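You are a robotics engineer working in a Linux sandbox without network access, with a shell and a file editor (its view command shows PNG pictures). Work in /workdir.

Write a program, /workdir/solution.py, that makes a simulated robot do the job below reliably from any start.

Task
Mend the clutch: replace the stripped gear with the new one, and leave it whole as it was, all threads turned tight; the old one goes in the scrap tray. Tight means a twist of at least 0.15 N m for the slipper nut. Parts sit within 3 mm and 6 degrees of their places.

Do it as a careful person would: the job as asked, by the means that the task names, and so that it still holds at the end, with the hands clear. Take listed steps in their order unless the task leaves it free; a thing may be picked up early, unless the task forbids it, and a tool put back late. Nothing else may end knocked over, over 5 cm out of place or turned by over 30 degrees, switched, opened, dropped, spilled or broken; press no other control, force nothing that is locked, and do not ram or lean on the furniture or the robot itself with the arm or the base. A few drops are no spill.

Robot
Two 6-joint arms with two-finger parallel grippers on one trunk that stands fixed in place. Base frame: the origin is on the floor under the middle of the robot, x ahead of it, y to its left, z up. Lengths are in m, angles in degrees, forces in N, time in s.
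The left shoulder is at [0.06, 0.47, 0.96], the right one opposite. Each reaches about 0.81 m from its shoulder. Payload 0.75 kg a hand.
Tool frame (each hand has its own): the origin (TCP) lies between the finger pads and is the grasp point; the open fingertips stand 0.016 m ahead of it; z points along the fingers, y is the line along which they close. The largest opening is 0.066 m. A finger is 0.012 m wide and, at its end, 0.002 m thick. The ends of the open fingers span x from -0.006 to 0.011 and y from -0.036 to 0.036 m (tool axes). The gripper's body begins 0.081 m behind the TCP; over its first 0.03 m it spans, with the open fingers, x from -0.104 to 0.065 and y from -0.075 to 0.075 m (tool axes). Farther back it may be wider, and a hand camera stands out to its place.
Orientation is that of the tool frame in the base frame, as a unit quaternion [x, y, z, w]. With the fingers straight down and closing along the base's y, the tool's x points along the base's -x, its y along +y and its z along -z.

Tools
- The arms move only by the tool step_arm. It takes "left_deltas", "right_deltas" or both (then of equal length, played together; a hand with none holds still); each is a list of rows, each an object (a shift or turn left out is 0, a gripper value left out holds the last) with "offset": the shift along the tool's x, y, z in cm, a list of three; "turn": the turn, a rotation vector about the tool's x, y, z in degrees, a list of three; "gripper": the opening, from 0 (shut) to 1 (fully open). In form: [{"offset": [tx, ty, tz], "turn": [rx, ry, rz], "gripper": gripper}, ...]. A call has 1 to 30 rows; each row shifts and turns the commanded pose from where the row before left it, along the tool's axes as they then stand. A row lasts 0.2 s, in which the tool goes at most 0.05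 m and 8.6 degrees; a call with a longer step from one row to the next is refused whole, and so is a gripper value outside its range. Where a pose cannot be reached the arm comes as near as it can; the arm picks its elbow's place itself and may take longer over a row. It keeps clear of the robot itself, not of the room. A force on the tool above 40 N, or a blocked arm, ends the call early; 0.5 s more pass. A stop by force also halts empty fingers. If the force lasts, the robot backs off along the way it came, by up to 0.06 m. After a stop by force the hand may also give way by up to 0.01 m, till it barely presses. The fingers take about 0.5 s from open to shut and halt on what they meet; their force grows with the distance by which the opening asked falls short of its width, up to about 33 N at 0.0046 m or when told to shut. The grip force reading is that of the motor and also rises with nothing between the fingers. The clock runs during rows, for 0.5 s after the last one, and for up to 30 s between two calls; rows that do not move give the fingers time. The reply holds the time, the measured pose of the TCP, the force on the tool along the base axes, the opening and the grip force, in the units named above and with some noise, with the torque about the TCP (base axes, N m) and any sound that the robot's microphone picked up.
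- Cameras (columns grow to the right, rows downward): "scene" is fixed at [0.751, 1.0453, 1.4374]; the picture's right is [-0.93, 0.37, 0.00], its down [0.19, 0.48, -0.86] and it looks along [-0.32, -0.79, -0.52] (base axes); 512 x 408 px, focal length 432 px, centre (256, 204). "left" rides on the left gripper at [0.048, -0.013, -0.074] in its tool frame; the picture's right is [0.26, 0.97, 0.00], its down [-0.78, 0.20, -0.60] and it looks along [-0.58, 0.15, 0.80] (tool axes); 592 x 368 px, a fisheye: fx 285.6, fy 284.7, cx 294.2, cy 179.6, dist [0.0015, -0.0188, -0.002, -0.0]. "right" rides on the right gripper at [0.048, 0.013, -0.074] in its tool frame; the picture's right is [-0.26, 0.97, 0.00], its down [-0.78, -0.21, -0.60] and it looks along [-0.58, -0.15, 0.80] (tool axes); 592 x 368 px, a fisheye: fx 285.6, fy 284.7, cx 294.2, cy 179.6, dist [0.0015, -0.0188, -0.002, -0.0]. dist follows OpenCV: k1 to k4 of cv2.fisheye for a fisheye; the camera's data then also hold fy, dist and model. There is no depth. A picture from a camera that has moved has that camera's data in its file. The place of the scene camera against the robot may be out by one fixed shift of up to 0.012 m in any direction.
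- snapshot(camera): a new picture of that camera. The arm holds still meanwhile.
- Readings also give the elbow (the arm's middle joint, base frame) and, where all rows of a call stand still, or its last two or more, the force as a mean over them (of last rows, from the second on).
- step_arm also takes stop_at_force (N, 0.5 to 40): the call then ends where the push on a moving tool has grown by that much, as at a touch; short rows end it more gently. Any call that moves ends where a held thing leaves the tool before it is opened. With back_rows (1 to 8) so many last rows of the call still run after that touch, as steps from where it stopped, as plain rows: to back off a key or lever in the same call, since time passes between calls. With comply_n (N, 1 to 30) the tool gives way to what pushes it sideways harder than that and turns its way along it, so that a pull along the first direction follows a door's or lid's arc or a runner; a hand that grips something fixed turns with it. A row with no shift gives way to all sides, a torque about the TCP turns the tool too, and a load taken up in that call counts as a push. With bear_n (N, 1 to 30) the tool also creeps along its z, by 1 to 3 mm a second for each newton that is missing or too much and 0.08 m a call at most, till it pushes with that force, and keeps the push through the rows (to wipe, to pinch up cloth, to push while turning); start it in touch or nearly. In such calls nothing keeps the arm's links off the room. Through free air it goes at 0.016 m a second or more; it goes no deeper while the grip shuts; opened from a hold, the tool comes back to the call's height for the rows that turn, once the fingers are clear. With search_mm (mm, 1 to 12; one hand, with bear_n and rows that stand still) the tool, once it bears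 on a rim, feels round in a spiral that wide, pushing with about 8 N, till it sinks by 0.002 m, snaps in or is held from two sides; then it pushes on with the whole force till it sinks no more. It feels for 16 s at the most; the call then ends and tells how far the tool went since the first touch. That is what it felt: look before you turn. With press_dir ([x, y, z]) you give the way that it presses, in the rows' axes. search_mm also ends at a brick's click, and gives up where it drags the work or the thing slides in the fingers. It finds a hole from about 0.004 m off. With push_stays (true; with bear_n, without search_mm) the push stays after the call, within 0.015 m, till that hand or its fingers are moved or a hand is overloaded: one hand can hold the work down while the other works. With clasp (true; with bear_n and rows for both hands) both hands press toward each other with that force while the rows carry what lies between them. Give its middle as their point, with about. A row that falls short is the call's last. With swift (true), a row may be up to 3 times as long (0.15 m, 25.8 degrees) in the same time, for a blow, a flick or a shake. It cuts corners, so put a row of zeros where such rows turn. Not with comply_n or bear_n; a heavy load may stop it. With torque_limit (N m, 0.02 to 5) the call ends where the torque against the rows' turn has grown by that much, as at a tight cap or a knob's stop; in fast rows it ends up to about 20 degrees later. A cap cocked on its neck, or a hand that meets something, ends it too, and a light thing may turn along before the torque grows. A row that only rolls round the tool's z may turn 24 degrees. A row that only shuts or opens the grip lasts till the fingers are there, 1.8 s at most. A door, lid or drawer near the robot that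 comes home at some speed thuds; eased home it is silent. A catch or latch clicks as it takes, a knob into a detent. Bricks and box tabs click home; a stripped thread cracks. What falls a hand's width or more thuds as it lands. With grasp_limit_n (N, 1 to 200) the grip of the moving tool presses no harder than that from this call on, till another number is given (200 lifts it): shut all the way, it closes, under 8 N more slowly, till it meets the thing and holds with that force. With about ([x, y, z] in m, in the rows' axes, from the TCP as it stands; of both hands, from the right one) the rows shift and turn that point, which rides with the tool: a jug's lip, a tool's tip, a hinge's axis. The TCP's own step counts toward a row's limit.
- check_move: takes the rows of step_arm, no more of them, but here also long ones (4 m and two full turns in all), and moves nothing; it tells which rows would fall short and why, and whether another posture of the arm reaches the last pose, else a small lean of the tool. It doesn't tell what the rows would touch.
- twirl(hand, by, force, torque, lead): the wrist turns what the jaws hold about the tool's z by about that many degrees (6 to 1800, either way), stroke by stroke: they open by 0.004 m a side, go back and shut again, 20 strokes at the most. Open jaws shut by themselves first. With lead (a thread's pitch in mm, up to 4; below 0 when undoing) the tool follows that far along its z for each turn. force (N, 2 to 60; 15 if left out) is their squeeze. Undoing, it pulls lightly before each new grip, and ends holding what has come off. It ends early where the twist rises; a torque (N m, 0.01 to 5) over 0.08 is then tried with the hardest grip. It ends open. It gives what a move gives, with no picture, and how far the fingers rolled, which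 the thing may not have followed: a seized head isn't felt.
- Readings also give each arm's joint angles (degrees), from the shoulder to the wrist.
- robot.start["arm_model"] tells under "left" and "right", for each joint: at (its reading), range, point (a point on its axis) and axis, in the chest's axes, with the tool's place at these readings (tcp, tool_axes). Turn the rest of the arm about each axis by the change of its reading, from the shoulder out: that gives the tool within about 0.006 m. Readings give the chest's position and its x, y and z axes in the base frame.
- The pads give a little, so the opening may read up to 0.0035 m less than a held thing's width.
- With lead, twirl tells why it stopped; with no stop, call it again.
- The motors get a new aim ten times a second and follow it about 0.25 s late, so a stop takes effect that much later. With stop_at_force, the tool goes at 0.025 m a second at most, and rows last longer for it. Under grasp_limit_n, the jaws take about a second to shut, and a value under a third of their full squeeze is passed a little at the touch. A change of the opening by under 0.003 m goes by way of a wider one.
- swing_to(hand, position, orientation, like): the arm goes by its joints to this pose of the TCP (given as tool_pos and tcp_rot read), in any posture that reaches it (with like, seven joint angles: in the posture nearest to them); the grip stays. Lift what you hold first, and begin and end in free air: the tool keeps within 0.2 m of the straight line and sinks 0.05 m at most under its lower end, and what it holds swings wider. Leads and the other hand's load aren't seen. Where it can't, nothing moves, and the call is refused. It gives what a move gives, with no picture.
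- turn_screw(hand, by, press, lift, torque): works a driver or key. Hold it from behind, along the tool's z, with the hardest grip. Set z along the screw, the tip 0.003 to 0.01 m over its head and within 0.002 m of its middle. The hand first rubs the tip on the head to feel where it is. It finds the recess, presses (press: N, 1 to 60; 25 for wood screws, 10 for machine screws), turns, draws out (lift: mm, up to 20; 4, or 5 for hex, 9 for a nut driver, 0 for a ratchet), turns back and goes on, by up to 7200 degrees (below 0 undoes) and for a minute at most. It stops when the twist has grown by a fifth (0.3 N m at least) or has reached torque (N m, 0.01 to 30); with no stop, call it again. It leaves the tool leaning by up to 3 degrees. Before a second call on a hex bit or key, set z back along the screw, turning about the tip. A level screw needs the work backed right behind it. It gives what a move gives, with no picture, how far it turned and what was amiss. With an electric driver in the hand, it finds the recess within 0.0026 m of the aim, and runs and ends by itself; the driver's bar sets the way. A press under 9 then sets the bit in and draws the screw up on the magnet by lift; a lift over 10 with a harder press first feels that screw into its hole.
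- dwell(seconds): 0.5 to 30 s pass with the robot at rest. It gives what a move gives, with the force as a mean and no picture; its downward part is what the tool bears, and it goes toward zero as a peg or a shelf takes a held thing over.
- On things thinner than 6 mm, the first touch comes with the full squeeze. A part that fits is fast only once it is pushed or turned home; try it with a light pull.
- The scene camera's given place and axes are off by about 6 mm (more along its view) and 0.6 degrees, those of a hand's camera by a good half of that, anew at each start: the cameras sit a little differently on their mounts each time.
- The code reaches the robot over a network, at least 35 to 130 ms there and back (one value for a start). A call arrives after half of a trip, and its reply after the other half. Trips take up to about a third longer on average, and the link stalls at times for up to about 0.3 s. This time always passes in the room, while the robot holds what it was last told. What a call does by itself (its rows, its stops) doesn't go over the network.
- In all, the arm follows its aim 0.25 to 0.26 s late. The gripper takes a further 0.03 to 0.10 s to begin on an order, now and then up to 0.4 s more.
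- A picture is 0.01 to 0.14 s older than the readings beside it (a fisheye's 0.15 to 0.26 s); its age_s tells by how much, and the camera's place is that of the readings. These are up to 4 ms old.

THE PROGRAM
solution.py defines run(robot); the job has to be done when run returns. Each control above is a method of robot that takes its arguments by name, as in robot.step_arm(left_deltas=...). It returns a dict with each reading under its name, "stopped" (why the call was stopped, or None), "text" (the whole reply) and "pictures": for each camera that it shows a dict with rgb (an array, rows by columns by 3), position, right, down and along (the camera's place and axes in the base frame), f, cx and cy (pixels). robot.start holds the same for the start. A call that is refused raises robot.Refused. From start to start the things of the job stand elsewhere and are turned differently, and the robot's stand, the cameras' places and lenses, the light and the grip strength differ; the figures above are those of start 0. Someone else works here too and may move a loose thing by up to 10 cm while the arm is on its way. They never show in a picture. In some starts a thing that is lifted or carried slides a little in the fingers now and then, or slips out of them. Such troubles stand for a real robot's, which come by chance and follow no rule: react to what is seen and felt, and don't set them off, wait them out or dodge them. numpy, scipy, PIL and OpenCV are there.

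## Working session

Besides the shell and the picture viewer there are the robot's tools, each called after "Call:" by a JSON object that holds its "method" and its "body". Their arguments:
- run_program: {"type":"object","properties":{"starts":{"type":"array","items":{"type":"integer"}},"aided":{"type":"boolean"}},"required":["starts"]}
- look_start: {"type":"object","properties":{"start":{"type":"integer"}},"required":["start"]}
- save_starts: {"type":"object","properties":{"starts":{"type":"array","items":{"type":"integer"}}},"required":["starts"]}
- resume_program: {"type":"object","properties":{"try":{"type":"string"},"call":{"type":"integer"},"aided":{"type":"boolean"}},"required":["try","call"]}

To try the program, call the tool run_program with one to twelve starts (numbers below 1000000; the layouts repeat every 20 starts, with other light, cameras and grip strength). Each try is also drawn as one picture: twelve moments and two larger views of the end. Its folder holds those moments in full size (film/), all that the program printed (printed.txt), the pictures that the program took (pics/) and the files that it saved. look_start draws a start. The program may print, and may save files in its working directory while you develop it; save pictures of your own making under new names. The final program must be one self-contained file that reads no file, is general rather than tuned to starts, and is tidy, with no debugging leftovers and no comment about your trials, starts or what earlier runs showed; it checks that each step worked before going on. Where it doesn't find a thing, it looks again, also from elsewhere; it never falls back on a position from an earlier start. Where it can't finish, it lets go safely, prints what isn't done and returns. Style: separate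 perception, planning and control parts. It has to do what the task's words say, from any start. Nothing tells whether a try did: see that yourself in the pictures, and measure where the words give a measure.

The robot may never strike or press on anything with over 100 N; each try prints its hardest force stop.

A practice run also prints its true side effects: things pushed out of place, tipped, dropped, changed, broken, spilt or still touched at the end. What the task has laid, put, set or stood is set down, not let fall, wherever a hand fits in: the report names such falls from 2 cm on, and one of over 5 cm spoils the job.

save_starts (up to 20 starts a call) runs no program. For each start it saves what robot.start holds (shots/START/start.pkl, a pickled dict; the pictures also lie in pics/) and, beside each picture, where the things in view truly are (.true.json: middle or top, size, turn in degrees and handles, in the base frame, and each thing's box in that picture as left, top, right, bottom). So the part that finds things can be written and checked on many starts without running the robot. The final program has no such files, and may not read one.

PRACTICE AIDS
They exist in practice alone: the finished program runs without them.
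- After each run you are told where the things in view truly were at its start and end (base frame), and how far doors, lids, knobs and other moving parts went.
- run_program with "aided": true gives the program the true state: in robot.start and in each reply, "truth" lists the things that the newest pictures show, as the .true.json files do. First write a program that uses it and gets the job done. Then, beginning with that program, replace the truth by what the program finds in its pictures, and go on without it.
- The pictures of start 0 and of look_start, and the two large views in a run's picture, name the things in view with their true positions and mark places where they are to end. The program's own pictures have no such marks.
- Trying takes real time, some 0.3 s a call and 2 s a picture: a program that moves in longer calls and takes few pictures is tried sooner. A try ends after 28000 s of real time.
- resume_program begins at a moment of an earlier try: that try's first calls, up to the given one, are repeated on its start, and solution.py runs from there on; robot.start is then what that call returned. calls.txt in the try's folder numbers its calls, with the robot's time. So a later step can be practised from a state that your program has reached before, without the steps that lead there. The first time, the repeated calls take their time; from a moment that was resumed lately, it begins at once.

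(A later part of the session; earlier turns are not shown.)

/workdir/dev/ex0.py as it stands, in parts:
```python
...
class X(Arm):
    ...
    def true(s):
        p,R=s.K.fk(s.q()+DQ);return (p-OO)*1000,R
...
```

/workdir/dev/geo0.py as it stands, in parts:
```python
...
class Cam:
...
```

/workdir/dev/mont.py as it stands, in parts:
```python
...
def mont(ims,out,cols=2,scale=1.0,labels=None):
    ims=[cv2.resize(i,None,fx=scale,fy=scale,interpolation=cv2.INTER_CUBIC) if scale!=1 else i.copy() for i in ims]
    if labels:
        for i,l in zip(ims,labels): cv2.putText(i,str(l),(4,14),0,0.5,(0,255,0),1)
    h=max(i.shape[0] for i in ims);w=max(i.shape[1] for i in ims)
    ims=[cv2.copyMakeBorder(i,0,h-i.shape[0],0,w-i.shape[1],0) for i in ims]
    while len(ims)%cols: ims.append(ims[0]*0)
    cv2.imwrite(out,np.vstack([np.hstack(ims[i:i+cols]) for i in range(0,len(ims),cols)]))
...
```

View /tmp/a.png

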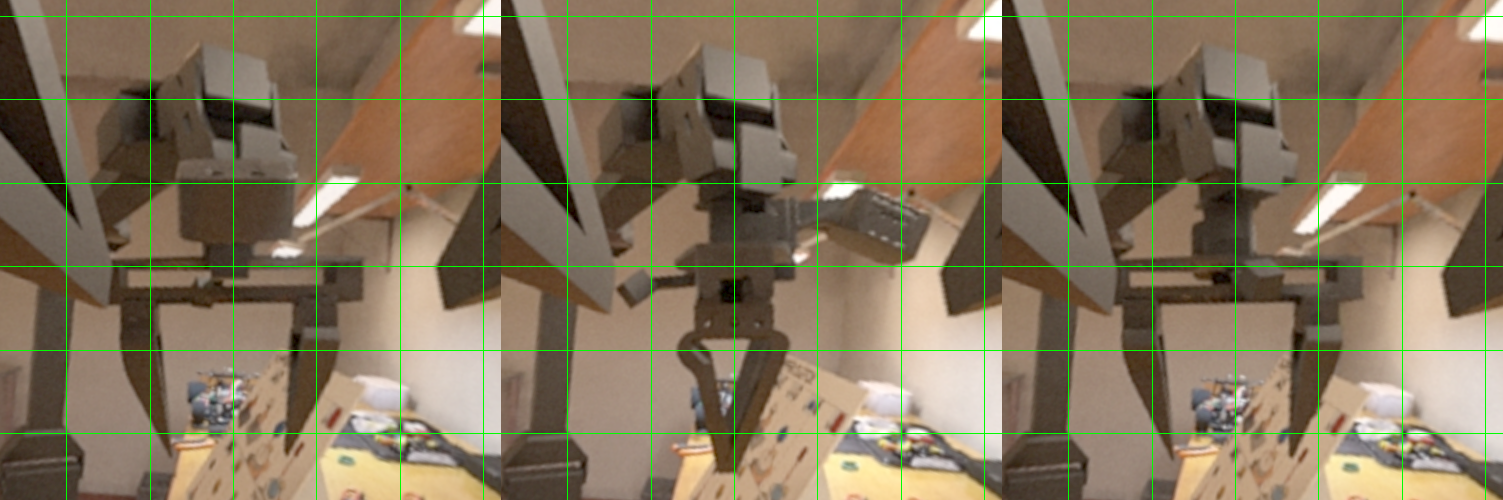

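```bash
cd /workdir && ls -la . dev && cat dev/base0.py dev/geo0.py
```

```text
.:
total 40
drwxr-xr-x  7 agent agent 4096 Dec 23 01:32 .
drwxr-xr-x 22 root  root  4096 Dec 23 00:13 ..
drwxr-xr-x  2 agent agent 4096 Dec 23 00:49 dev
drwxr-xr-x  2 agent agent 4096 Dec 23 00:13 pics
drwxr-xr-x 19 agent agent 4096 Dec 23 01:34 runs
drwxr-xr-x 22 agent agent 4096 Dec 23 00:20 shots
-rw-r--r--  1 agent agent 5850 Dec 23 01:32 solution.py
drwxr-xr-x  3 agent agent 4096 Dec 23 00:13 start0

dev:
total 40
drwxr-xr-x 2 agent agent 4096 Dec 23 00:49 .
drwxr-xr-x 7 agent agent 4096 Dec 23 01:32 ..
-rw-r--r-- 1 agent agent 4320 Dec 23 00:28 ba0.py
-rw-r--r-- 1 agent agent 4520 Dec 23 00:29 ba1.py
-rw-r--r-- 1 agent agent 2057 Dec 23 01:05 base0.py
-rw-r--r-- 1 agent agent 3782 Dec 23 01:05 ex0.py
-rw-r--r-- 1 agent agent 2740 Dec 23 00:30 geo0.py
-rw-r--r-- 1 agent agent  731 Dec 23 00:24 mont.py
import numpy as np, pickle, os, time, sys
from scipy.spatial.transform import Rotation as Rot
LOG=[]
def down(yaw=0,pitch=0,roll=0):
    return Rot.from_euler('z',yaw,degrees=True).as_matrix()@Rot.from_euler('y',-pitch,degrees=True).as_matrix()@Rot.from_euler('x',roll,degrees=True).as_matrix()@np.diag([-1.,1,-1])
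class Arm:
    def __init__(s,robot,side):
        s.r=robot;s.side=side;s.last=robot.start
        s.p,s.R=s.meas()
    def meas(s):
        return np.array(s.last[s.side+'_tool_pos']),Rot.from_quat(s.last[s.side+'_tcp_rot']).as_matrix()
    def rows(s,p,R,step=0.03,ang=7):
        p=np.array(p,float)
        rv=Rot.from_matrix(s.R.T@R).as_rotvec()
        n=int(max(1,np.ceil(np.linalg.norm(p-s.p)/step),np.ceil(np.degrees(np.linalg.norm(rv))/ang)))
        out=[];Rc=s.R
        for i in range(n):
            out.append({'offset':(Rc.T@(p-s.p)/n*100).tolist(),'turn':np.degrees(rv/n).tolist()})
            Rc=Rc@Rot.from_rotvec(rv/n).as_matrix()
        return out
    def move(s,p,R=None,step=0.03,ang=7,grip=None,still=0,tag='',**kw):
        R=s.R if R is None else R
        rows=s.rows(p,R,step,ang)+[{'offset':[0,0,0]} for _ in range(still)]
        if grip is not None: rows[0]['gripper']=grip
        for i in range(0,len(rows),30):
            s.last=s.r.step_arm(**{s.side+'_deltas':rows[i:i+30]},**kw)
            if s.last['stopped']:break
        s.p,s.R=np.array(p,float),R
        if s.last['stopped']: s.p,s.R=s.meas()
        s.show(tag)
        return s.last
    def show(s,tag=''):
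        p,R=s.meas();l=s.last;k=s.side
        print(tag,k[0],'t',l['time_s'],'cmd',np.round(s.p,4),'err',np.round((p-s.p)*1000,1),'rot',np.round(np.degrees(Rot.from_matrix(R@s.R.T).as_rotvec()),2),'F',l[k+'_ft_force'],'T',l[k+'_wrist_torque'],'o',l[k+'_opening'],l[k+'_grip_force'],l['stopped'],list(l.get('pictures',{})))
    def snap(s,tag='',cam=None):
        r=s.r.snapshot(camera=cam or s.side)
        LOG.append((tag,cam or s.side,dict(r),dict(s.last)))
        return r
def save():
    pickle.dump(LOG,open('log.pkl','wb'))
import numpy as np, cv2, pickle
from scipy.spatial.transform import Rotation as Rot
from scipy.optimize import least_squares
class Cam:
    def __init__(s,p):
        s.rgb=p['rgb'];s.f=np.array([p['f'],p.get('fy',p['f'])]);s.c=np.array([p['cx'],p['cy']]);s.k=p.get('dist')
        s.R=Rot.from_matrix(np.array([p['right'],p['down'],p['along']]).T).as_matrix();s.t=np.array(p['position'],float)
    def proj(s,P,R=None,t=None):
        R=s.R if R is None else R;t=s.t if t is None else t
        q=(np.asarray(P,float)-t)@R
        r=np.hypot(q[...,0],q[...,1]);th=np.arctan2(r,q[...,2]);k=s.k
        d=th*(1+k[0]*th**2+k[1]*th**4+k[2]*th**6+k[3]*th**8)
        return q[...,:2]*(d/np.maximum(r,1e-12))[...,None]*s.f+s.c
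    def ray(s,uv):
        m=(np.asarray(uv,float)-s.c)/s.f;d=np.hypot(m[...,0],m[...,1]);th=d.copy();k=s.k
        for i in range(20): th=d/(1+k[0]*th**2+k[1]*th**4+k[2]*th**6+k[3]*th**8)
        return np.concatenate([m*(np.sin(th)/np.maximum(d,1e-12))[...,None],np.cos(th)[...,None]],-1)
    def top(s,c,z,half=0.08,res=0.0005):
        g=np.arange(-half,half+1e-9,res);X,Y=np.meshgrid(g,-g)
        uv=s.proj(np.stack([X+c[0],Y+c[1],X*0+z],-1)).astype(np.float32)
        return cv2.remap(s.rgb,uv[...,0],uv[...,1],cv2.INTER_CUBIC)
def rotv(v): return cv2.Rodrigues(np.asarray(v,float))[0]
class Kin:
    def __init__(s,start,side):
        m=start['arm_model'][side];I=[0,1,3,4,5,6];s.I=I
        ch=np.array([0,0,0.96])
        s.at=np.array(m['at'])[I];s.pt=np.array(m['point'])[I]+ch;s.ax=np.array(m['axis'])[I];s.ax/=np.linalg.norm(s.ax,axis=1)[:,None]
        s.tcp=np.array(m['tcp'])+ch;s.R=Rot.from_matrix(np.array(m['tool_axes']).T).as_matrix()
    def fk(s,q,full=False):
        R=np.eye(3);t=np.zeros(3);A=[];P=[]
        for a,p,d in zip(s.ax,s.pt,np.radians(q-s.at)):
            A.append(R@a);P.append(R@p+t)
            r=rotv(a*d);t=R@(p-r@p)+t;R=R@r
        return (R@s.tcp+t,R@s.R,np.array(P),np.array(A)) if full else (R@s.tcp+t,R@s.R)
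    def jac(s,q):
        p,R,P,A=s.fk(q,True)
        return p,R,np.vstack([np.cross(A,p-P).T,A.T])*np.pi/180
    def ik(s,p,R,q):
        q=np.array(q,float)
        for i in range(30):
            p0,R0,J=s.jac(q);e=np.r_[p-p0,cv2.Rodrigues(R@R0.T)[0].ravel()]
            if abs(e).max()<1e-6:break
            q+=np.clip(np.linalg.solve(J.T@J+1e-10*np.eye(6),J.T@e),-20,20)
        return q
    def read(s,r,side):
        q=np.array(r[side+'_joint angles'])[s.I];p0,R0,J=s.jac(q)
        e=np.r_[r[side+'_tool_pos']-p0,Rot.from_matrix(Rot.from_quat(r[side+'_tcp_rot']).as_matrix()@R0.T).as_rotvec()]
        w=np.r_[[1/5e-5]*3,[1/7e-4]*3]
        return q+np.linalg.lstsq(np.vstack([J*w[:,None],np.eye(6)/0.04]),np.r_[e*w,np.zeros(6)],rcond=None)[0],e
```

```bash
cd /workdir && cat dev/ex0.py | cut -c1-220; echo ------; cat dev/ba1.py; echo -----; cat dev/mont.py
```

```text
AM0={'arm_model': {'left': {'at': [29.31, -0.85, 0.0, 85.17, 0.15, 96.95, 29.14], 'range': [[-175.0, 175.0], [-104.0, 70.0], [0.0, 0.0], [2.0, 178.0], [-175.0, 175.0], [-105.0, 126.0], [-175.0, 175.0]], 'point': [[0.06, 
np.set_printoptions(precision=2,suppress=True,linewidth=200)
DQ=np.array([0.46,-0.19,0.09,-2.49,1.32,-2.88]);OO=np.array([0.318,0.16,0.85])+np.array([-2.9,3.8,2.0])*1e-3
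class X(Arm):
    def __init__(s,robot):
        Arm.__init__(s,robot,'left');s.K=Kin(AM0,'left');s.show=lambda t:None
    def q(s): return s.K.read(s.last,'left')[0]
    def true(s):
        p,R=s.K.fk(s.q()+DQ);return (p-OO)*1000,R
    def goto(s,p,R,n=0,tol=0.4,**kw):
        qt=s.K.ik(OO+np.array(p)*1e-3,R,s.q())-DQ
        d=np.array([0.3,0.6,0.5,0.25,0.2,0.3]);b=np.array([-0.1,-0.25,0,0.4,-0.1,-0.1]);I=np.zeros(6)
        for i in range(n+1):
            e=qt-s.q()
            if i:
                ee=s.true()[0]-p
                if np.hypot(*ee[:2])<tol and abs(ee[2])<2*tol:break
                I=I*0.9+0.3*e
            s.move(*s.K.fk(qt+b+I+np.clip(2*e,-d,d)),**kw)
        print('goto',np.array(p,float),i,'err',s.true()[0]-p,s.last['left_ft_force'],s.last['left_opening'],s.last['stopped'] or '')
    def grip(s,w,**kw):
        s.move(s.p,grip=w/66,still=4,**kw);print('grip',w,s.last['left_opening'],s.last['left_grip_force'],s.true()[0])
    def look(s,tag,only=''):
        r=s.snap(tag)
        print(tag,[(t['name'][-6:],np.round((np.array(t['centre'])-[0.318,0.16,0.85])*1000).astype(int).tolist(),t['yaw'],t['tilt']) for t in r['truth'] if t['name'] in('slipper nut','spring retainer','slipper spring','p
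    def sync(s,r):
        s.last=r;s.p,s.R=s.meas()
        print({k:v for k,v in r.items() if k not in('text','truth','pictures') and not k.startswith(('right','chest'))},s.true()[0])
    def roll(s,deg,dz=0,rate=20,**kw):
        n=int(np.ceil(abs(deg)/rate))
        s.last=s.r.step_arm(left_deltas=[{'turn':[0,0,deg/n],'offset':[0,0,dz/n/10]} for i in range(n)],**kw)
        s.p=s.p+s.R[:,2]*dz*1e-3;s.R=s.R@rotv([0,0,np.radians(deg)])
        if s.last['stopped']: s.p,s.R=s.meas()
        print('roll',deg,s.true()[0],'q6',s.last['left_joint angles'][6],s.last['left_ft_force'],s.last['left_wrist_torque'],s.last['left_opening'],s.last['stopped'] or '',{k:v for k,v in s.last.items() if 'sound' in k})
    def Rq(s,q6):
        p,R=s.true();yaw=np.degrees(np.arctan2(-R[1,0],-R[0,0]));return down(yaw+q6-s.q()[5])
------
import sys;sys.path.insert(0,'dev')
from geo0 import *;from mont import mont
np.set_printoptions(precision=2,suppress=True,linewidth=200)
L=pickle.load(open('runs/003_start0/log.pkl','rb'))
C=[Cam(l[2]['pictures']['left']) for l in L if l[0]=='v']
O=np.array([0.318,0.16,0.85])
# hand picks in the montage: id -> (x,y)
H={0:{0:(73,75),1:(186,70),2:(84,218),3:(198,211),4:(117,77),5:(140,75),7:(210,154),8:(223,113)},
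1:{0:(330,76),1:(444,70),2:(343,223),4:(374,96),5:(398,94),6:(463,131),8:(479,189)},
2:{0:(590,78),1:(705,72),2:(600,227),3:(717,219),4:(621,112),5:(645,110),6:(703,148),8:(684,249)},
3:{0:(848,78),1:(963,72),3:(972,221),4:(859,114),5:(884,113),6:(940,152)},
4:{0:(1103,76),1:(1219,70),3:(1227,217),4:(1102,102),5:(1126,101),6:(1186,139),8:(1059,213)},
5:{0:(1361,75),1:(1473,69),2:(1366,218),3:(1481,213),4:(1374,92),5:(1397,90),6:(1457,127),7:(1459,173),8:(1381,171)},
6:{0:(72,331),1:(184,326),2:(79,475),4:(95,350),5:(118,349),6:(179,384),7:(181,430),8:(133,430)},
7:{0:(332,332),1:(445,327),2:(341,476),3:(455,469),4:(361,344),5:(384,342),6:(446,377),7:(449,423),8:(413,403)},
9:{0:(849,333),1:(964,326),2:(859,477),3:(976,470),4:(865,335),5:(889,332),7:(953,411),8:(876,367)},
10:{0:(1105,330),1:(1219,324),2:(1115,478),3:(1230,471),4:(1117,337),5:(1141,335),7:(1205,414),8:(1117,380)},
12:{1:(188,581),2:(82,729),3:(197,722),7:(179,645),8:(102,537)},
13:{0:(333,588),2:(342,730),3:(457,723),7:(454,645),8:(442,557)},
14:{0:(588,591),1:(701,585),2:(600,734),3:(714,726),4:(632,593),5:(656,591),7:(724,669),8:(737,627)},
15:{0:(843,586),2:(856,727),3:(967,720),4:(913,580),5:(937,579)},
16:{0:(1099,583),2:(1113,722),3:(1221,715),4:(1191,569),5:(1217,569)},
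18:{0:(92,851),1:(208,841),4:(170,925),5:(197,922)},
19:{0:(337,856),1:(452,848),4:(389,902),5:(413,901),6:(480,940)},
20:{0:(590,855),1:(703,849),2:(598,1000),3:(712,994),4:(623,878),5:(646,877),6:(707,912),8:(684,964)},
21:{0:(838,848),1:(949,842),2:(852,990),3:(965,983),4:(893,868),5:(915,867),8:(1022,960)},
22:{0:(1113,857),1:(1229,852),2:(1120,1007),4:(1137,899),5:(1162,897),6:(1225,936)}}
def dark(c,uv,k):
    g=c.rgb.astype(np.float32).mean(-1)
    o=np.arange(-3,3.01,0.125);X,Y=np.meshgrid(o+uv[0],o+uv[1]);X=X.astype(np.float32);Y=Y.astype(np.float32)
    at=lambda dx,dy,g=g:cv2.remap(g,X+np.float32(dx),Y+np.float32(dy),cv2.INTER_CUBIC)
    A=np.arange(12)*np.pi/6
    ring=np.sort([at(2*np.cos(a),2*np.sin(a)) for a in A],0)
    r=ring[:6].mean(0)-at(0,0)
    j,i=np.unravel_index(r.argmax(),r.shape)
    w=np.clip((ring[:6].mean(0)[j,i]+at(0,0)[j,i])/2-at(0,0),0,None)*(np.hypot(X-X[j,i],Y-Y[j,i])<1.5)
    return np.array([(w*X).sum(),(w*Y).sum()])/w.sum()
obs=[]
for v,h in H.items():
    for k,(x,y) in h.items():
        x-=258*(v%6);y-=258*(v//6)
        uv=C[v].proj(O+[-0.09+x*0.0007,0.09-y*0.0007,0.008])
        if (v,k) in [(9,0),(10,0)]: continue
        if k<8: uv=dark(C[v],uv,k)
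        obs.append((v,k,uv))
V=sorted(H)

LL=[l for l in L if l[0]=='v']
K=Kin(L[0][2],'left')
P0=np.array([[-30,50,15],[50,50,15],[-30,-50,15],[50,-50,15],[-14,36,48.7],[0,36,48.7],[35,12.5,52],[35,-12.5,52],[0,0,113]])*1e-3
Q={v:np.array(LL[v][3]['left_joint angles'])[K.I] for v in V}
OB={v:([k for w,k,_ in obs if w==v],np.array([uv for w,k,uv in obs if w==v])) for v in V}
def res(x,sag):
    P=P0+x[:27].reshape(-1,3)*1e-3;r=[]
    for v in V:
        c=C[v];p0,R0,Pj,Aj=K.fk(Q[v],True)
        M=[(Pj[1]+Pj[2])/2,(Pj[2]+Pj[4])/2,(Pj[4]+p0)/2];m=[0.8,0.8,0.9]
        tau=np.array([sum(np.cross(M[i]-Pj[j],[0,0,-9.8*m[i]])@Aj[j] for i in range(3) if i>=[0,0,1,2,2,2][j]) for j in range(6)])
        p1,R1=K.fk(Q[v]+x[31:37]+x[49:55]*tau);D=R1@R0.T
        R=D@c.R@rotv(np.radians(x[37:40]));t=p1+D@(c.t-p0)+R1@x[40:43]*1e-3
        p=c.proj(P[OB[v][0]]@rotv(np.radians(x[43:46])).T+O+x[46:49]*1e-3,R,t)
        m=(p-c.c)/c.f
        p=(p-c.c)*(1+x[27]/100+x[30]/100*(m*m).sum(1))[:,None]+c.c+x[28:30]
        r+=list(((p-OB[v][1])/0.3).ravel())
    r+=list(x[[0,1,3,4,6,7,9,10]]/0.05)+list((x[[5,8,11]]-x[2])/0.05)+[x[26]/0.1]+list(x[27:31]/5)+list(x[31:43]/5)+list(x[43:49]/sag[0])+list(x[49:55]/sag[1])
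    return np.array(r)
for sag in [(1e-3,1e-4),(5,1e-4),(1e-3,1),(5,1)]:
    s=least_squares(res,np.zeros(55),method='lm',args=(sag,));s=least_squares(res,s.x,loss='cauchy',max_nfev=10,args=(sag,))
    n=2*len(obs);print(sag,'mad',np.median(abs(s.fun[:n]))*0.3*1.48,s.cost)
    x=s.x;print('lens',x[27:31],'dq',x[31:37],'mount',x[37:43],'base',x[43:49],'sag',x[49:]);print((P0*1e3+s.x[:27].reshape(-1,3))[3:].ravel())
-----
import sys,cv2,numpy as np
def mont(ims,out,cols=2,scale=1.0,labels=None):
    ims=[cv2.resize(i,None,fx=scale,fy=scale,interpolation=cv2.INTER_CUBIC) if scale!=1 else i.copy() for i in ims]
    if labels:
        for i,l in zip(ims,labels): cv2.putText(i,str(l),(4,14),0,0.5,(0,255,0),1)
    h=max(i.shape[0] for i in ims);w=max(i.shape[1] for i in ims)
    ims=[cv2.copyMakeBorder(i,0,h-i.shape[0],0,w-i.shape[1],0) for i in ims]
    while len(ims)%cols: ims.append(ims[0]*0)
    cv2.imwrite(out,np.vstack([np.hstack(ims[i:i+cols]) for i in range(0,len(ims),cols)]))
if __name__=='__main__':
    mont([cv2.imread(f) for f in sys.argv[4:]],sys.argv[1],int(sys.argv[2]),float(sys.argv[3]),[f.split('/')[-1] for f in sys.argv[4:]])
```

```bash
cd /workdir && cat solution.py | sed -n 40,200p | cut -c1-200; ls runs; python -c "
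import pickle,json
s=pickle.load(open('shots/0/start.pkl','rb'))
print(s['arm_model'])
print({k:(v if k!='rgb' else v.shape) for k,v in s['pictures']['left'].items()})
print({k:(v if k!='rgb' else v.shape) for k,v in s['pictures']['scene'].items()})
"; ls shots/0 shots/0/pics; python -c "
import json
for t in json.load(open('/workdir/shots/0/pics/000_scene.true.json')): print(t)
" | cut -c1-330
```

```text
    pickle.dump(LOG,open('log.pkl','wb'))
import numpy as np, cv2, pickle
from scipy.spatial.transform import Rotation as Rot
from scipy.optimize import least_squares
class Cam:
    def __init__(s,p):
        s.rgb=p['rgb'];s.f=np.array([p['f'],p.get('fy',p['f'])]);s.c=np.array([p['cx'],p['cy']]);s.k=p.get('dist')
        s.R=Rot.from_matrix(np.array([p['right'],p['down'],p['along']]).T).as_matrix();s.t=np.array(p['position'],float)
    def proj(s,P,R=None,t=None):
        R=s.R if R is None else R;t=s.t if t is None else t
        q=(np.asarray(P,float)-t)@R
        r=np.hypot(q[...,0],q[...,1]);th=np.arctan2(r,q[...,2]);k=s.k
        d=th*(1+k[0]*th**2+k[1]*th**4+k[2]*th**6+k[3]*th**8)
        return q[...,:2]*(d/np.maximum(r,1e-12))[...,None]*s.f+s.c
    def ray(s,uv):
        m=(np.asarray(uv,float)-s.c)/s.f;d=np.hypot(m[...,0],m[...,1]);th=d.copy();k=s.k
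        for i in range(20): th=d/(1+k[0]*th**2+k[1]*th**4+k[2]*th**6+k[3]*th**8)
        return np.concatenate([m*(np.sin(th)/np.maximum(d,1e-12))[...,None],np.cos(th)[...,None]],-1)
    def top(s,c,z,half=0.08,res=0.0005):
        g=np.arange(-half,half+1e-9,res);X,Y=np.meshgrid(g,-g)
        uv=s.proj(np.stack([X+c[0],Y+c[1],X*0+z],-1)).astype(np.float32)
        return cv2.remap(s.rgb,uv[...,0],uv[...,1],cv2.INTER_CUBIC)
def rotv(v): return cv2.Rodrigues(np.asarray(v,float))[0]
class Kin:
    def __init__(s,start,side):
        m=start['arm_model'][side];I=[0,1,3,4,5,6];s.I=I
        ch=np.array([0,0,0.96])
        s.at=np.array(m['at'])[I];s.pt=np.array(m['point'])[I]+ch;s.ax=np.array(m['axis'])[I];s.ax/=np.linalg.norm(s.ax,axis=1)[:,None]
        s.tcp=np.array(m['tcp'])+ch;s.R=Rot.from_matrix(np.array(m['tool_axes']).T).as_matrix()
    def fk(s,q,full=False):
        R=np.eye(3);t=np.zeros(3);A=[];P=[]
        for a,p,d in zip(s.ax,s.pt,np.radians(q-s.at)):
            A.append(R@a);P.append(R@p+t)
            r=rotv(a*d);t=R@(p-r@p)+t;R=R@r
        return (R@s.tcp+t,R@s.R,np.array(P),np.array(A)) if full else (R@s.tcp+t,R@s.R)
    def jac(s,q):
        p,R,P,A=s.fk(q,True)
        return p,R,np.vstack([np.cross(A,p-P).T,A.T])*np.pi/180
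    def ik(s,p,R,q):
        q=np.array(q,float)
        for i in range(30):
            p0,R0,J=s.jac(q);e=np.r_[p-p0,cv2.Rodrigues(R@R0.T)[0].ravel()]
            if abs(e).max()<1e-6:break
            q+=np.clip(np.linalg.solve(J.T@J+1e-10*np.eye(6),J.T@e),-20,20)
        return q
    def read(s,r,side):
        q=np.array(r[side+'_joint angles'])[s.I];p0,R0,J=s.jac(q)
        e=np.r_[r[side+'_tool_pos']-p0,Rot.from_matrix(Rot.from_quat(r[side+'_tcp_rot']).as_matrix()@R0.T).as_rotvec()]
        w=np.r_[[1/5e-5]*3,[1/7e-4]*3]
        return q+np.linalg.lstsq(np.vstack([J*w[:,None],np.eye(6)/0.04]),np.r_[e*w,np.zeros(6)],rcond=None)[0],e
def run(robot):
  try:
    T={t['name']:t for t in robot.start['truth']}
    c=np.array(T['slipper nut']['centre'])
    L=Arm(robot,'left')
    LOG.append(('start','left',dict(robot.start),dict(robot.start)))
    L.move([L.p[0],L.p[1],1.19]);L.move([0.25,0.19,1.17],down(-30,10),still=2);L.snap('s')
    L.move([0.27,0.15,1.15],down(-70,20),still=2);L.snap('s')
    def view(yaw,pitch,dist,roll=0,aim=(0,0,-0.05)):
        R=down(yaw,pitch,roll)
        cam=np.array([0.048,-0.013,-0.074]);d=np.array([-0.36,0.1,0.93]);d/=np.linalg.norm(d)
        p=c+aim-R@(cam+d*dist)
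        L.move(p,R,still=2);L.snap('v')
    view(-70,15,0.24);view(-20,15,0.22);view(30,0,0.2);view(90,0,0.19);view(-40,-10,0.2);view(-130,0,0.19)
    if abs(c[0]-0.318)<0.001 and abs(c[1]-0.06)<0.001:
        R=Arm(robot,'right')
        R.move([0.25,-0.15,1.15],down(60,0));R.move([0.28,-0.08,1.2],down(90,65),still=2)
        for yaw in (-90,-45,0,45,90):
            L.move([0.28,0.15,1.12],down(yaw),still=2);R.last=L.last;R.snap('hand')
  finally:
    save();print('\n'*3000)
002_start0
003_start0
004_start0
004_start19
005_start19
006_start0
007_start0
008_start0
009_start0
010_start0
011_start0
012_start1
012_start10
012_start14
012_start2
012_start3
012_start9
{'left': {'at': [29.31, -0.85, 0.0, 85.17, 0.15, 96.95, 29.14], 'range': [[-175.0, 175.0], [-104.0, 70.0], [0.0, 0.0], [2.0, 178.0], [-175.0, 175.0], [-105.0, 126.0], [-175.0, 175.0]], 'point': [[0.06, 0.47, -0.048], [0.06, 0.47, 0.0], [0.06, 0.47, 0.0], [0.108, 0.443, 0.3008], [0.2816, 0.3456, 0.3206], [0.3684, 0.2969, 0.3305], [0.3662, 0.2978, 0.2258]], 'axis': [[0.0, 0.0, -1.0], [0.4896, 0.872, 0.0], [0.0, 0.0, 0.0], [0.4896, 0.872, 0.0], [-0.8677, 0.4872, -0.099], [0.4898, 0.8718, -0.0027], [0.0206, -0.0085, 0.9998]], 'slides': [False, False, False, False, False, False, False], 'tcp': [0.3643, 0.2986, 0.1308], 'tool_axes': [[-0.9998, 0.0025, 0.0198], [0.0026, 1.0, 0.0085], [-0.0198, 0.0085, -0.9998]]}, 'right': {'at': [0.19, -19.03, 0.0, 91.05, -0.05, 108.97, 0.2], 'range': [[-175.0, 175.0], [-104.0, 70.0], [0.0, 0.0], [2.0, 178.0], [-175.0, 175.0], [-105.0, 126.0], [-175.0, 175.0]], 'point': [[0.06, -0.47, -0.0481], [0.06, -0.47, 0.0], [0.06, -0.47, 0.0], [0.0185, -0.4701, 0.303], [0.2087, -0.4695, 0.3648], [0.3038, -0.4692, 0.3956], [0.302, -0.4693, 0.2909]], 'axis': [[0.0, 0.0, 1.0], [-0.0034, 1.0, 0.0],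 [0.0, 0.0, 0.0], [-0.0034, 1.0, 0.0], [0.9512, 0.0032, 0.3087], [-0.0031, 1.0, -0.0009], [-0.0173, -0.001, -0.9999]], 'slides': [False, False, False, False, False, False, False], 'tcp': [0.3004, -0.4694, 0.1959], 'tool_axes': [[-0.9999, 0.0012, 0.0165], [0.0012, 1.0, -0.001], [-0.0165, -0.001, -0.9999]]}}
{'position': array([0.3172, 0.2854, 1.1655]), 'right': array([-0.2529,  0.9674,  0.0135]), 'down': array([0.7877, 0.1978, 0.5834]), 'along': array([ 0.5618,  0.1582, -0.812 ]), 'f': 285.6, 'cx': 294.2, 'cy': 179.6, 'fy': 284.7, 'dist': array([ 0.0015, -0.0188, -0.002 , -0.    ]), 'model': 'fisheye', 'age_s': 0.19, 'rgb': (368, 592, 3)}
{'position': array([0.751 , 1.0453, 1.4374]), 'right': array([-0.9274,  0.3741,  0.    ]), 'down': array([ 0.1932,  0.479 , -0.8563]), 'along': array([-0.3204, -0.7941, -0.5165]), 'f': 431.6, 'cx': 256.0, 'cy': 204.0, 'age_s': 0.109, 'rgb': (408, 512, 3)}
shots/0:
pics
start.pkl

shots/0/pics:
000_left.json
000_left.png
000_left.true.json
000_right.json
000_right.png
000_right.true.json
000_scene.json
000_scene.png
000_scene.true.json
time_s
things
```

View /workdir/start0/pics/000_scene.png

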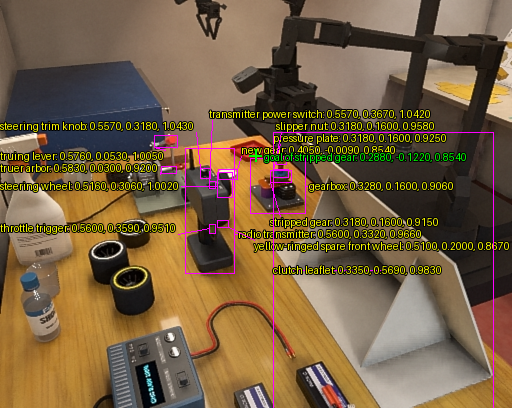

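```bash
cd /workdir && cat > /tmp/a.py <<'E'
import sys;sys.path.insert(0,'dev')
from geo0 import *;from mont import mont
import json
ims=[];lab=[]
for s in (9,1,2,3,14,10):
    L=pickle.load(open(f'runs/012_start{s}/log.pkl','rb'))
    for l in L[1:3]+[L[5]]:
        ims.append(l[2]['pictures']['left']['rgb'][...,::-1].copy());lab.append(s)
mont(ims,'/tmp/m.png',3,0.9,lab)
for s in range(20):
    T={}
    for c in ('scene','left','right'):
        for t in json.load(open(f'shots/{s}/pics/000_{c}.true.json'))['things']: T[t['name']]=t
    st=pickle.load(open(f'shots/{s}/start.pkl','rb'))
    print(s,*[(n,T[n]['centre'][:2]) for n in ('slipper nut','new gear','scrap tray') if n in T],np.round(st['left_tool_pos'],2),np.round(st['right_tool_pos'],2))
E
python /tmp/a.py
```

```text
Traceback (most recent call last):
  File "/tmp/a.py", line 15, in <module>
    print(s,*[(n,T[n]['centre'][:2]) for n in ('slipper nut','new gear','scrap tray') if n in T],np.round(st['left_tool_pos'],2),np.round(st['right_tool_pos'],2))
                 ~~~~^^^^^^^^^^
KeyError: 'centre'
```

View /tmp/m.png

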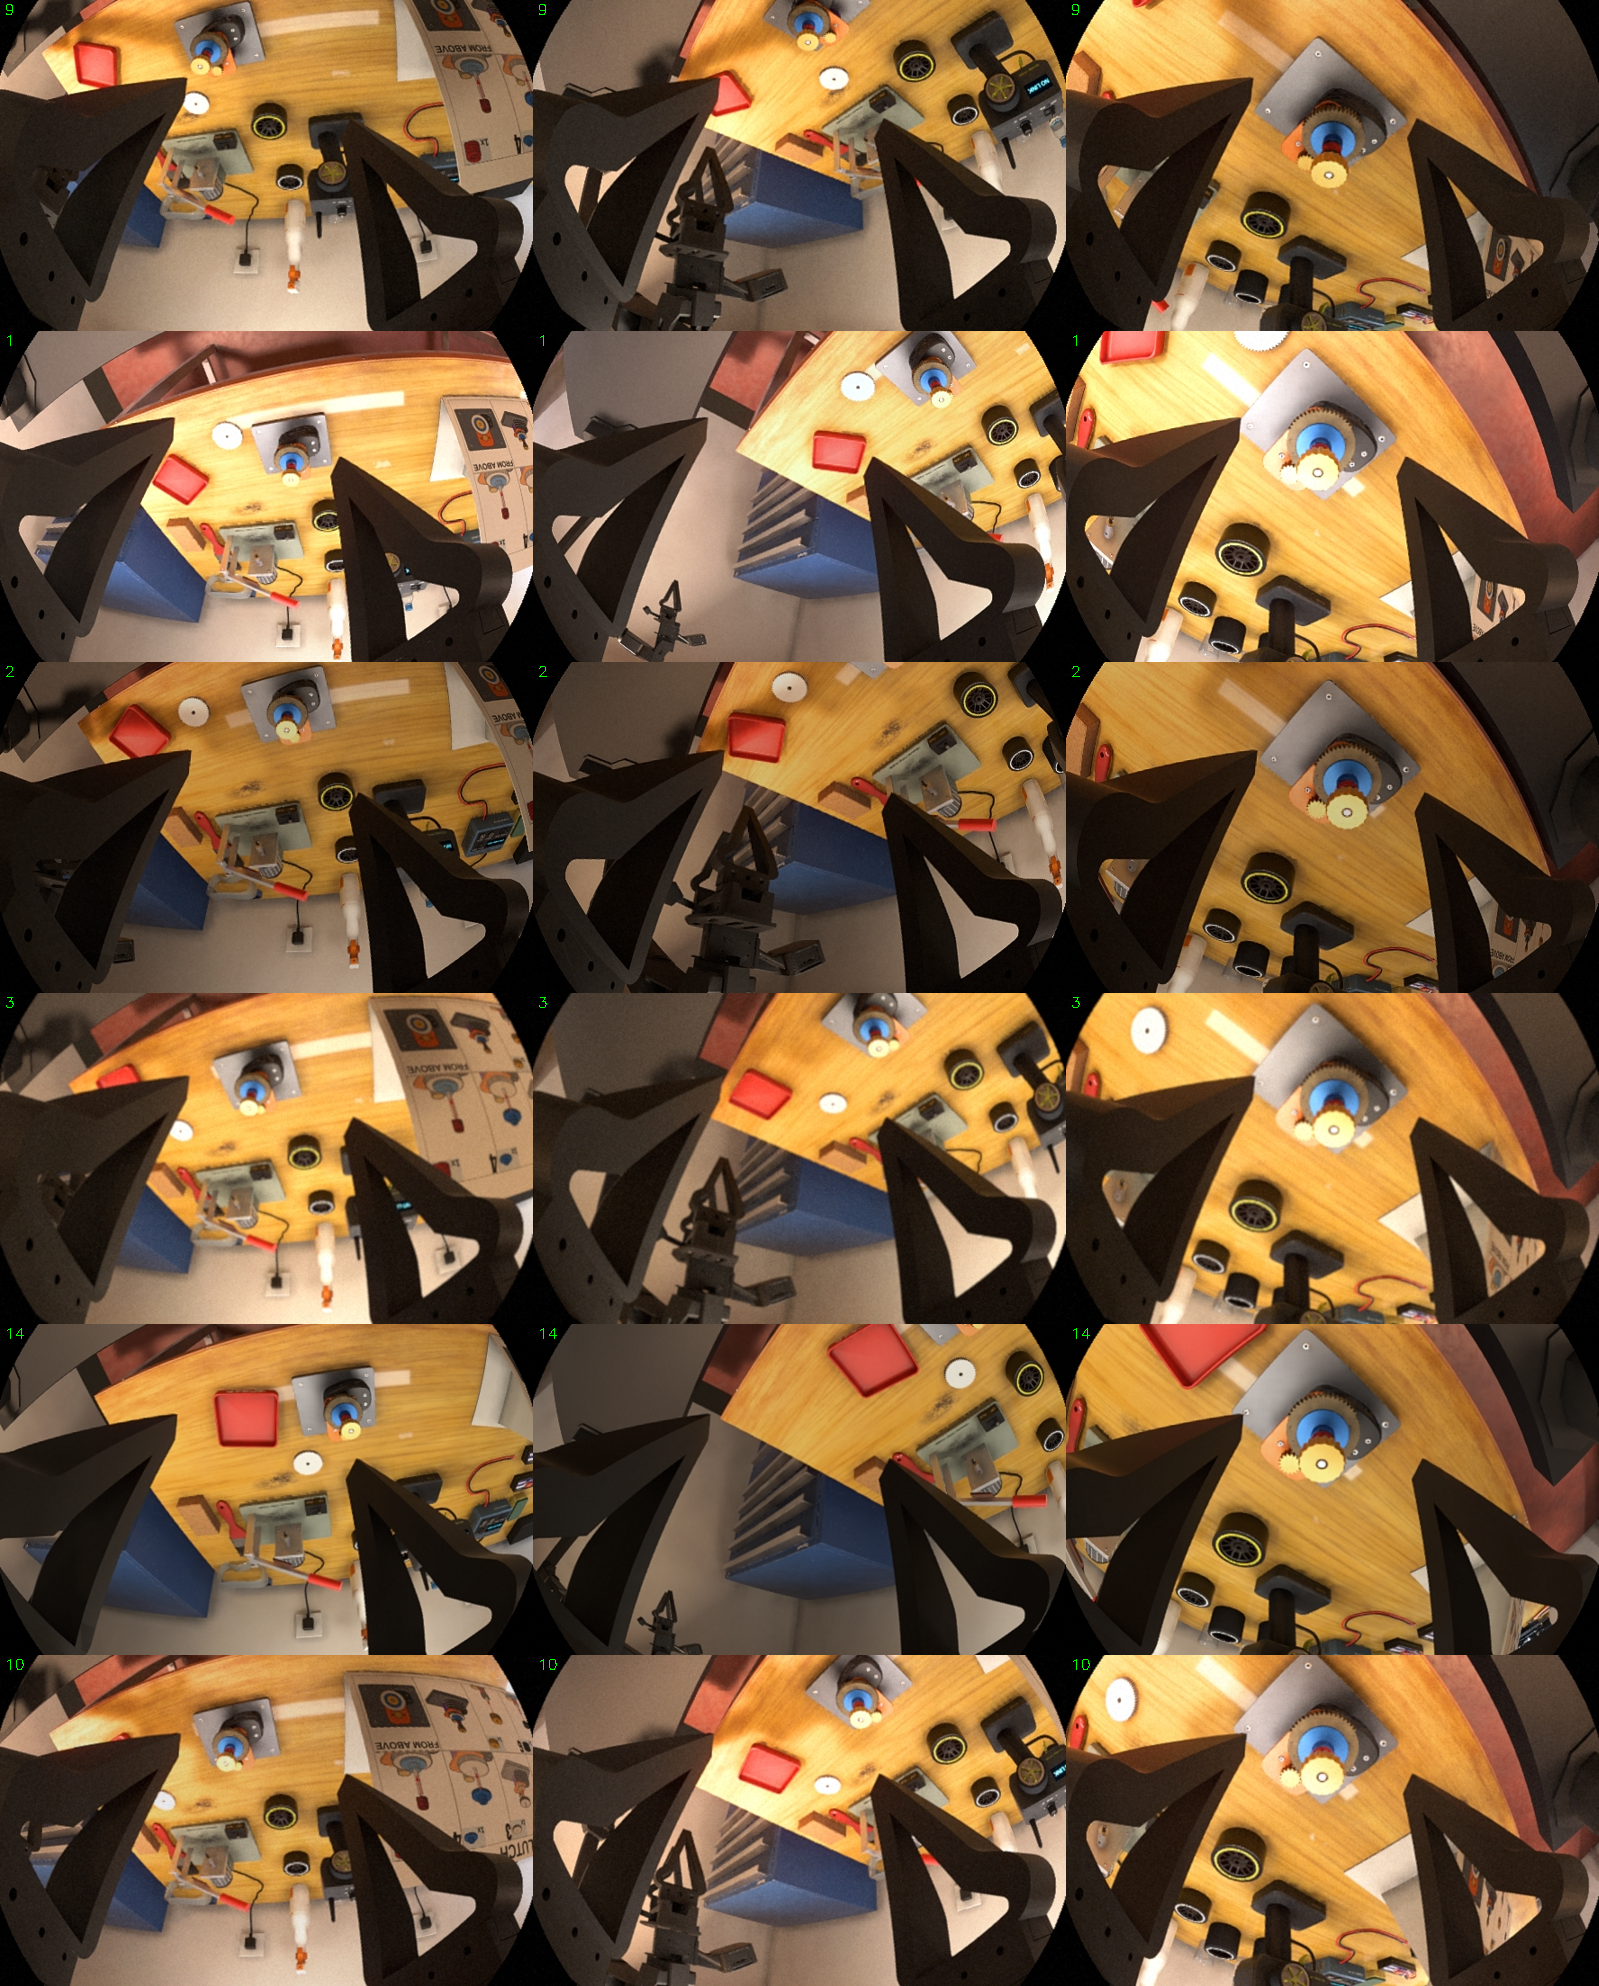

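```bash
cd /workdir && cat > /tmp/a.py <<'E'
import sys;sys.path.insert(0,'dev')
from geo0 import *;from mont import mont
import json
ims=[];lab=[]
for s in (1,3,14):
    L=pickle.load(open(f'runs/012_start{s}/log.pkl','rb'))
    for l in [L[4],L[6],L[8]]:
        c=Cam(l[2]['pictures']['left']);im=c.rgb.astype(int)
        m=((im[...,2]-im[...,0])>60).astype(np.uint8);n,lb,st,ce=cv2.connectedComponentsWithStats(m)
        k=1+np.argmin(np.hypot(ce[1:,0]-296,ce[1:,1]-130)+1000*(st[1:,4]<100));u,v=ce[k].astype(int)
        ims.append(cv2.getRectSubPix(c.rgb[...,::-1].copy(),(210,190),(float(u),float(v-15))));lab.append(s)
mont(ims,'/tmp/m.png',3,2.3,lab)
print(l[2]['truth'][:4])
E
python /tmp/a.py
```

```text
[{'name': 'new gear', 'centre': [0.493, 0.197, 0.854], 'size': [0.053, 0.053, 0.008], 'yaw': -61.0, 'tilt': 0, 'foot_top_z': [0.85, 0.858]}, {'name': 'pressure plate', 'centre': [0.368, 0.26, 0.925], 'size': [0.035, 0.035, 0.012], 'yaw': -90.0, 'tilt': 0, 'foot_top_z': [0.919, 0.931]}, {'name': 'slipper spring', 'centre': [0.368, 0.26, 0.938], 'size': [0.014, 0.014, 0.014], 'yaw': -90.0, 'tilt': 0, 'foot_top_z': [0.931, 0.945]}, {'name': 'slipper nut', 'centre': [0.368, 0.26, 0.958], 'size': [0.025, 0.025, 0.01], 'yaw': -90.0, 'tilt': 0, 'foot_top_z': [0.953, 0.963]}]
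```

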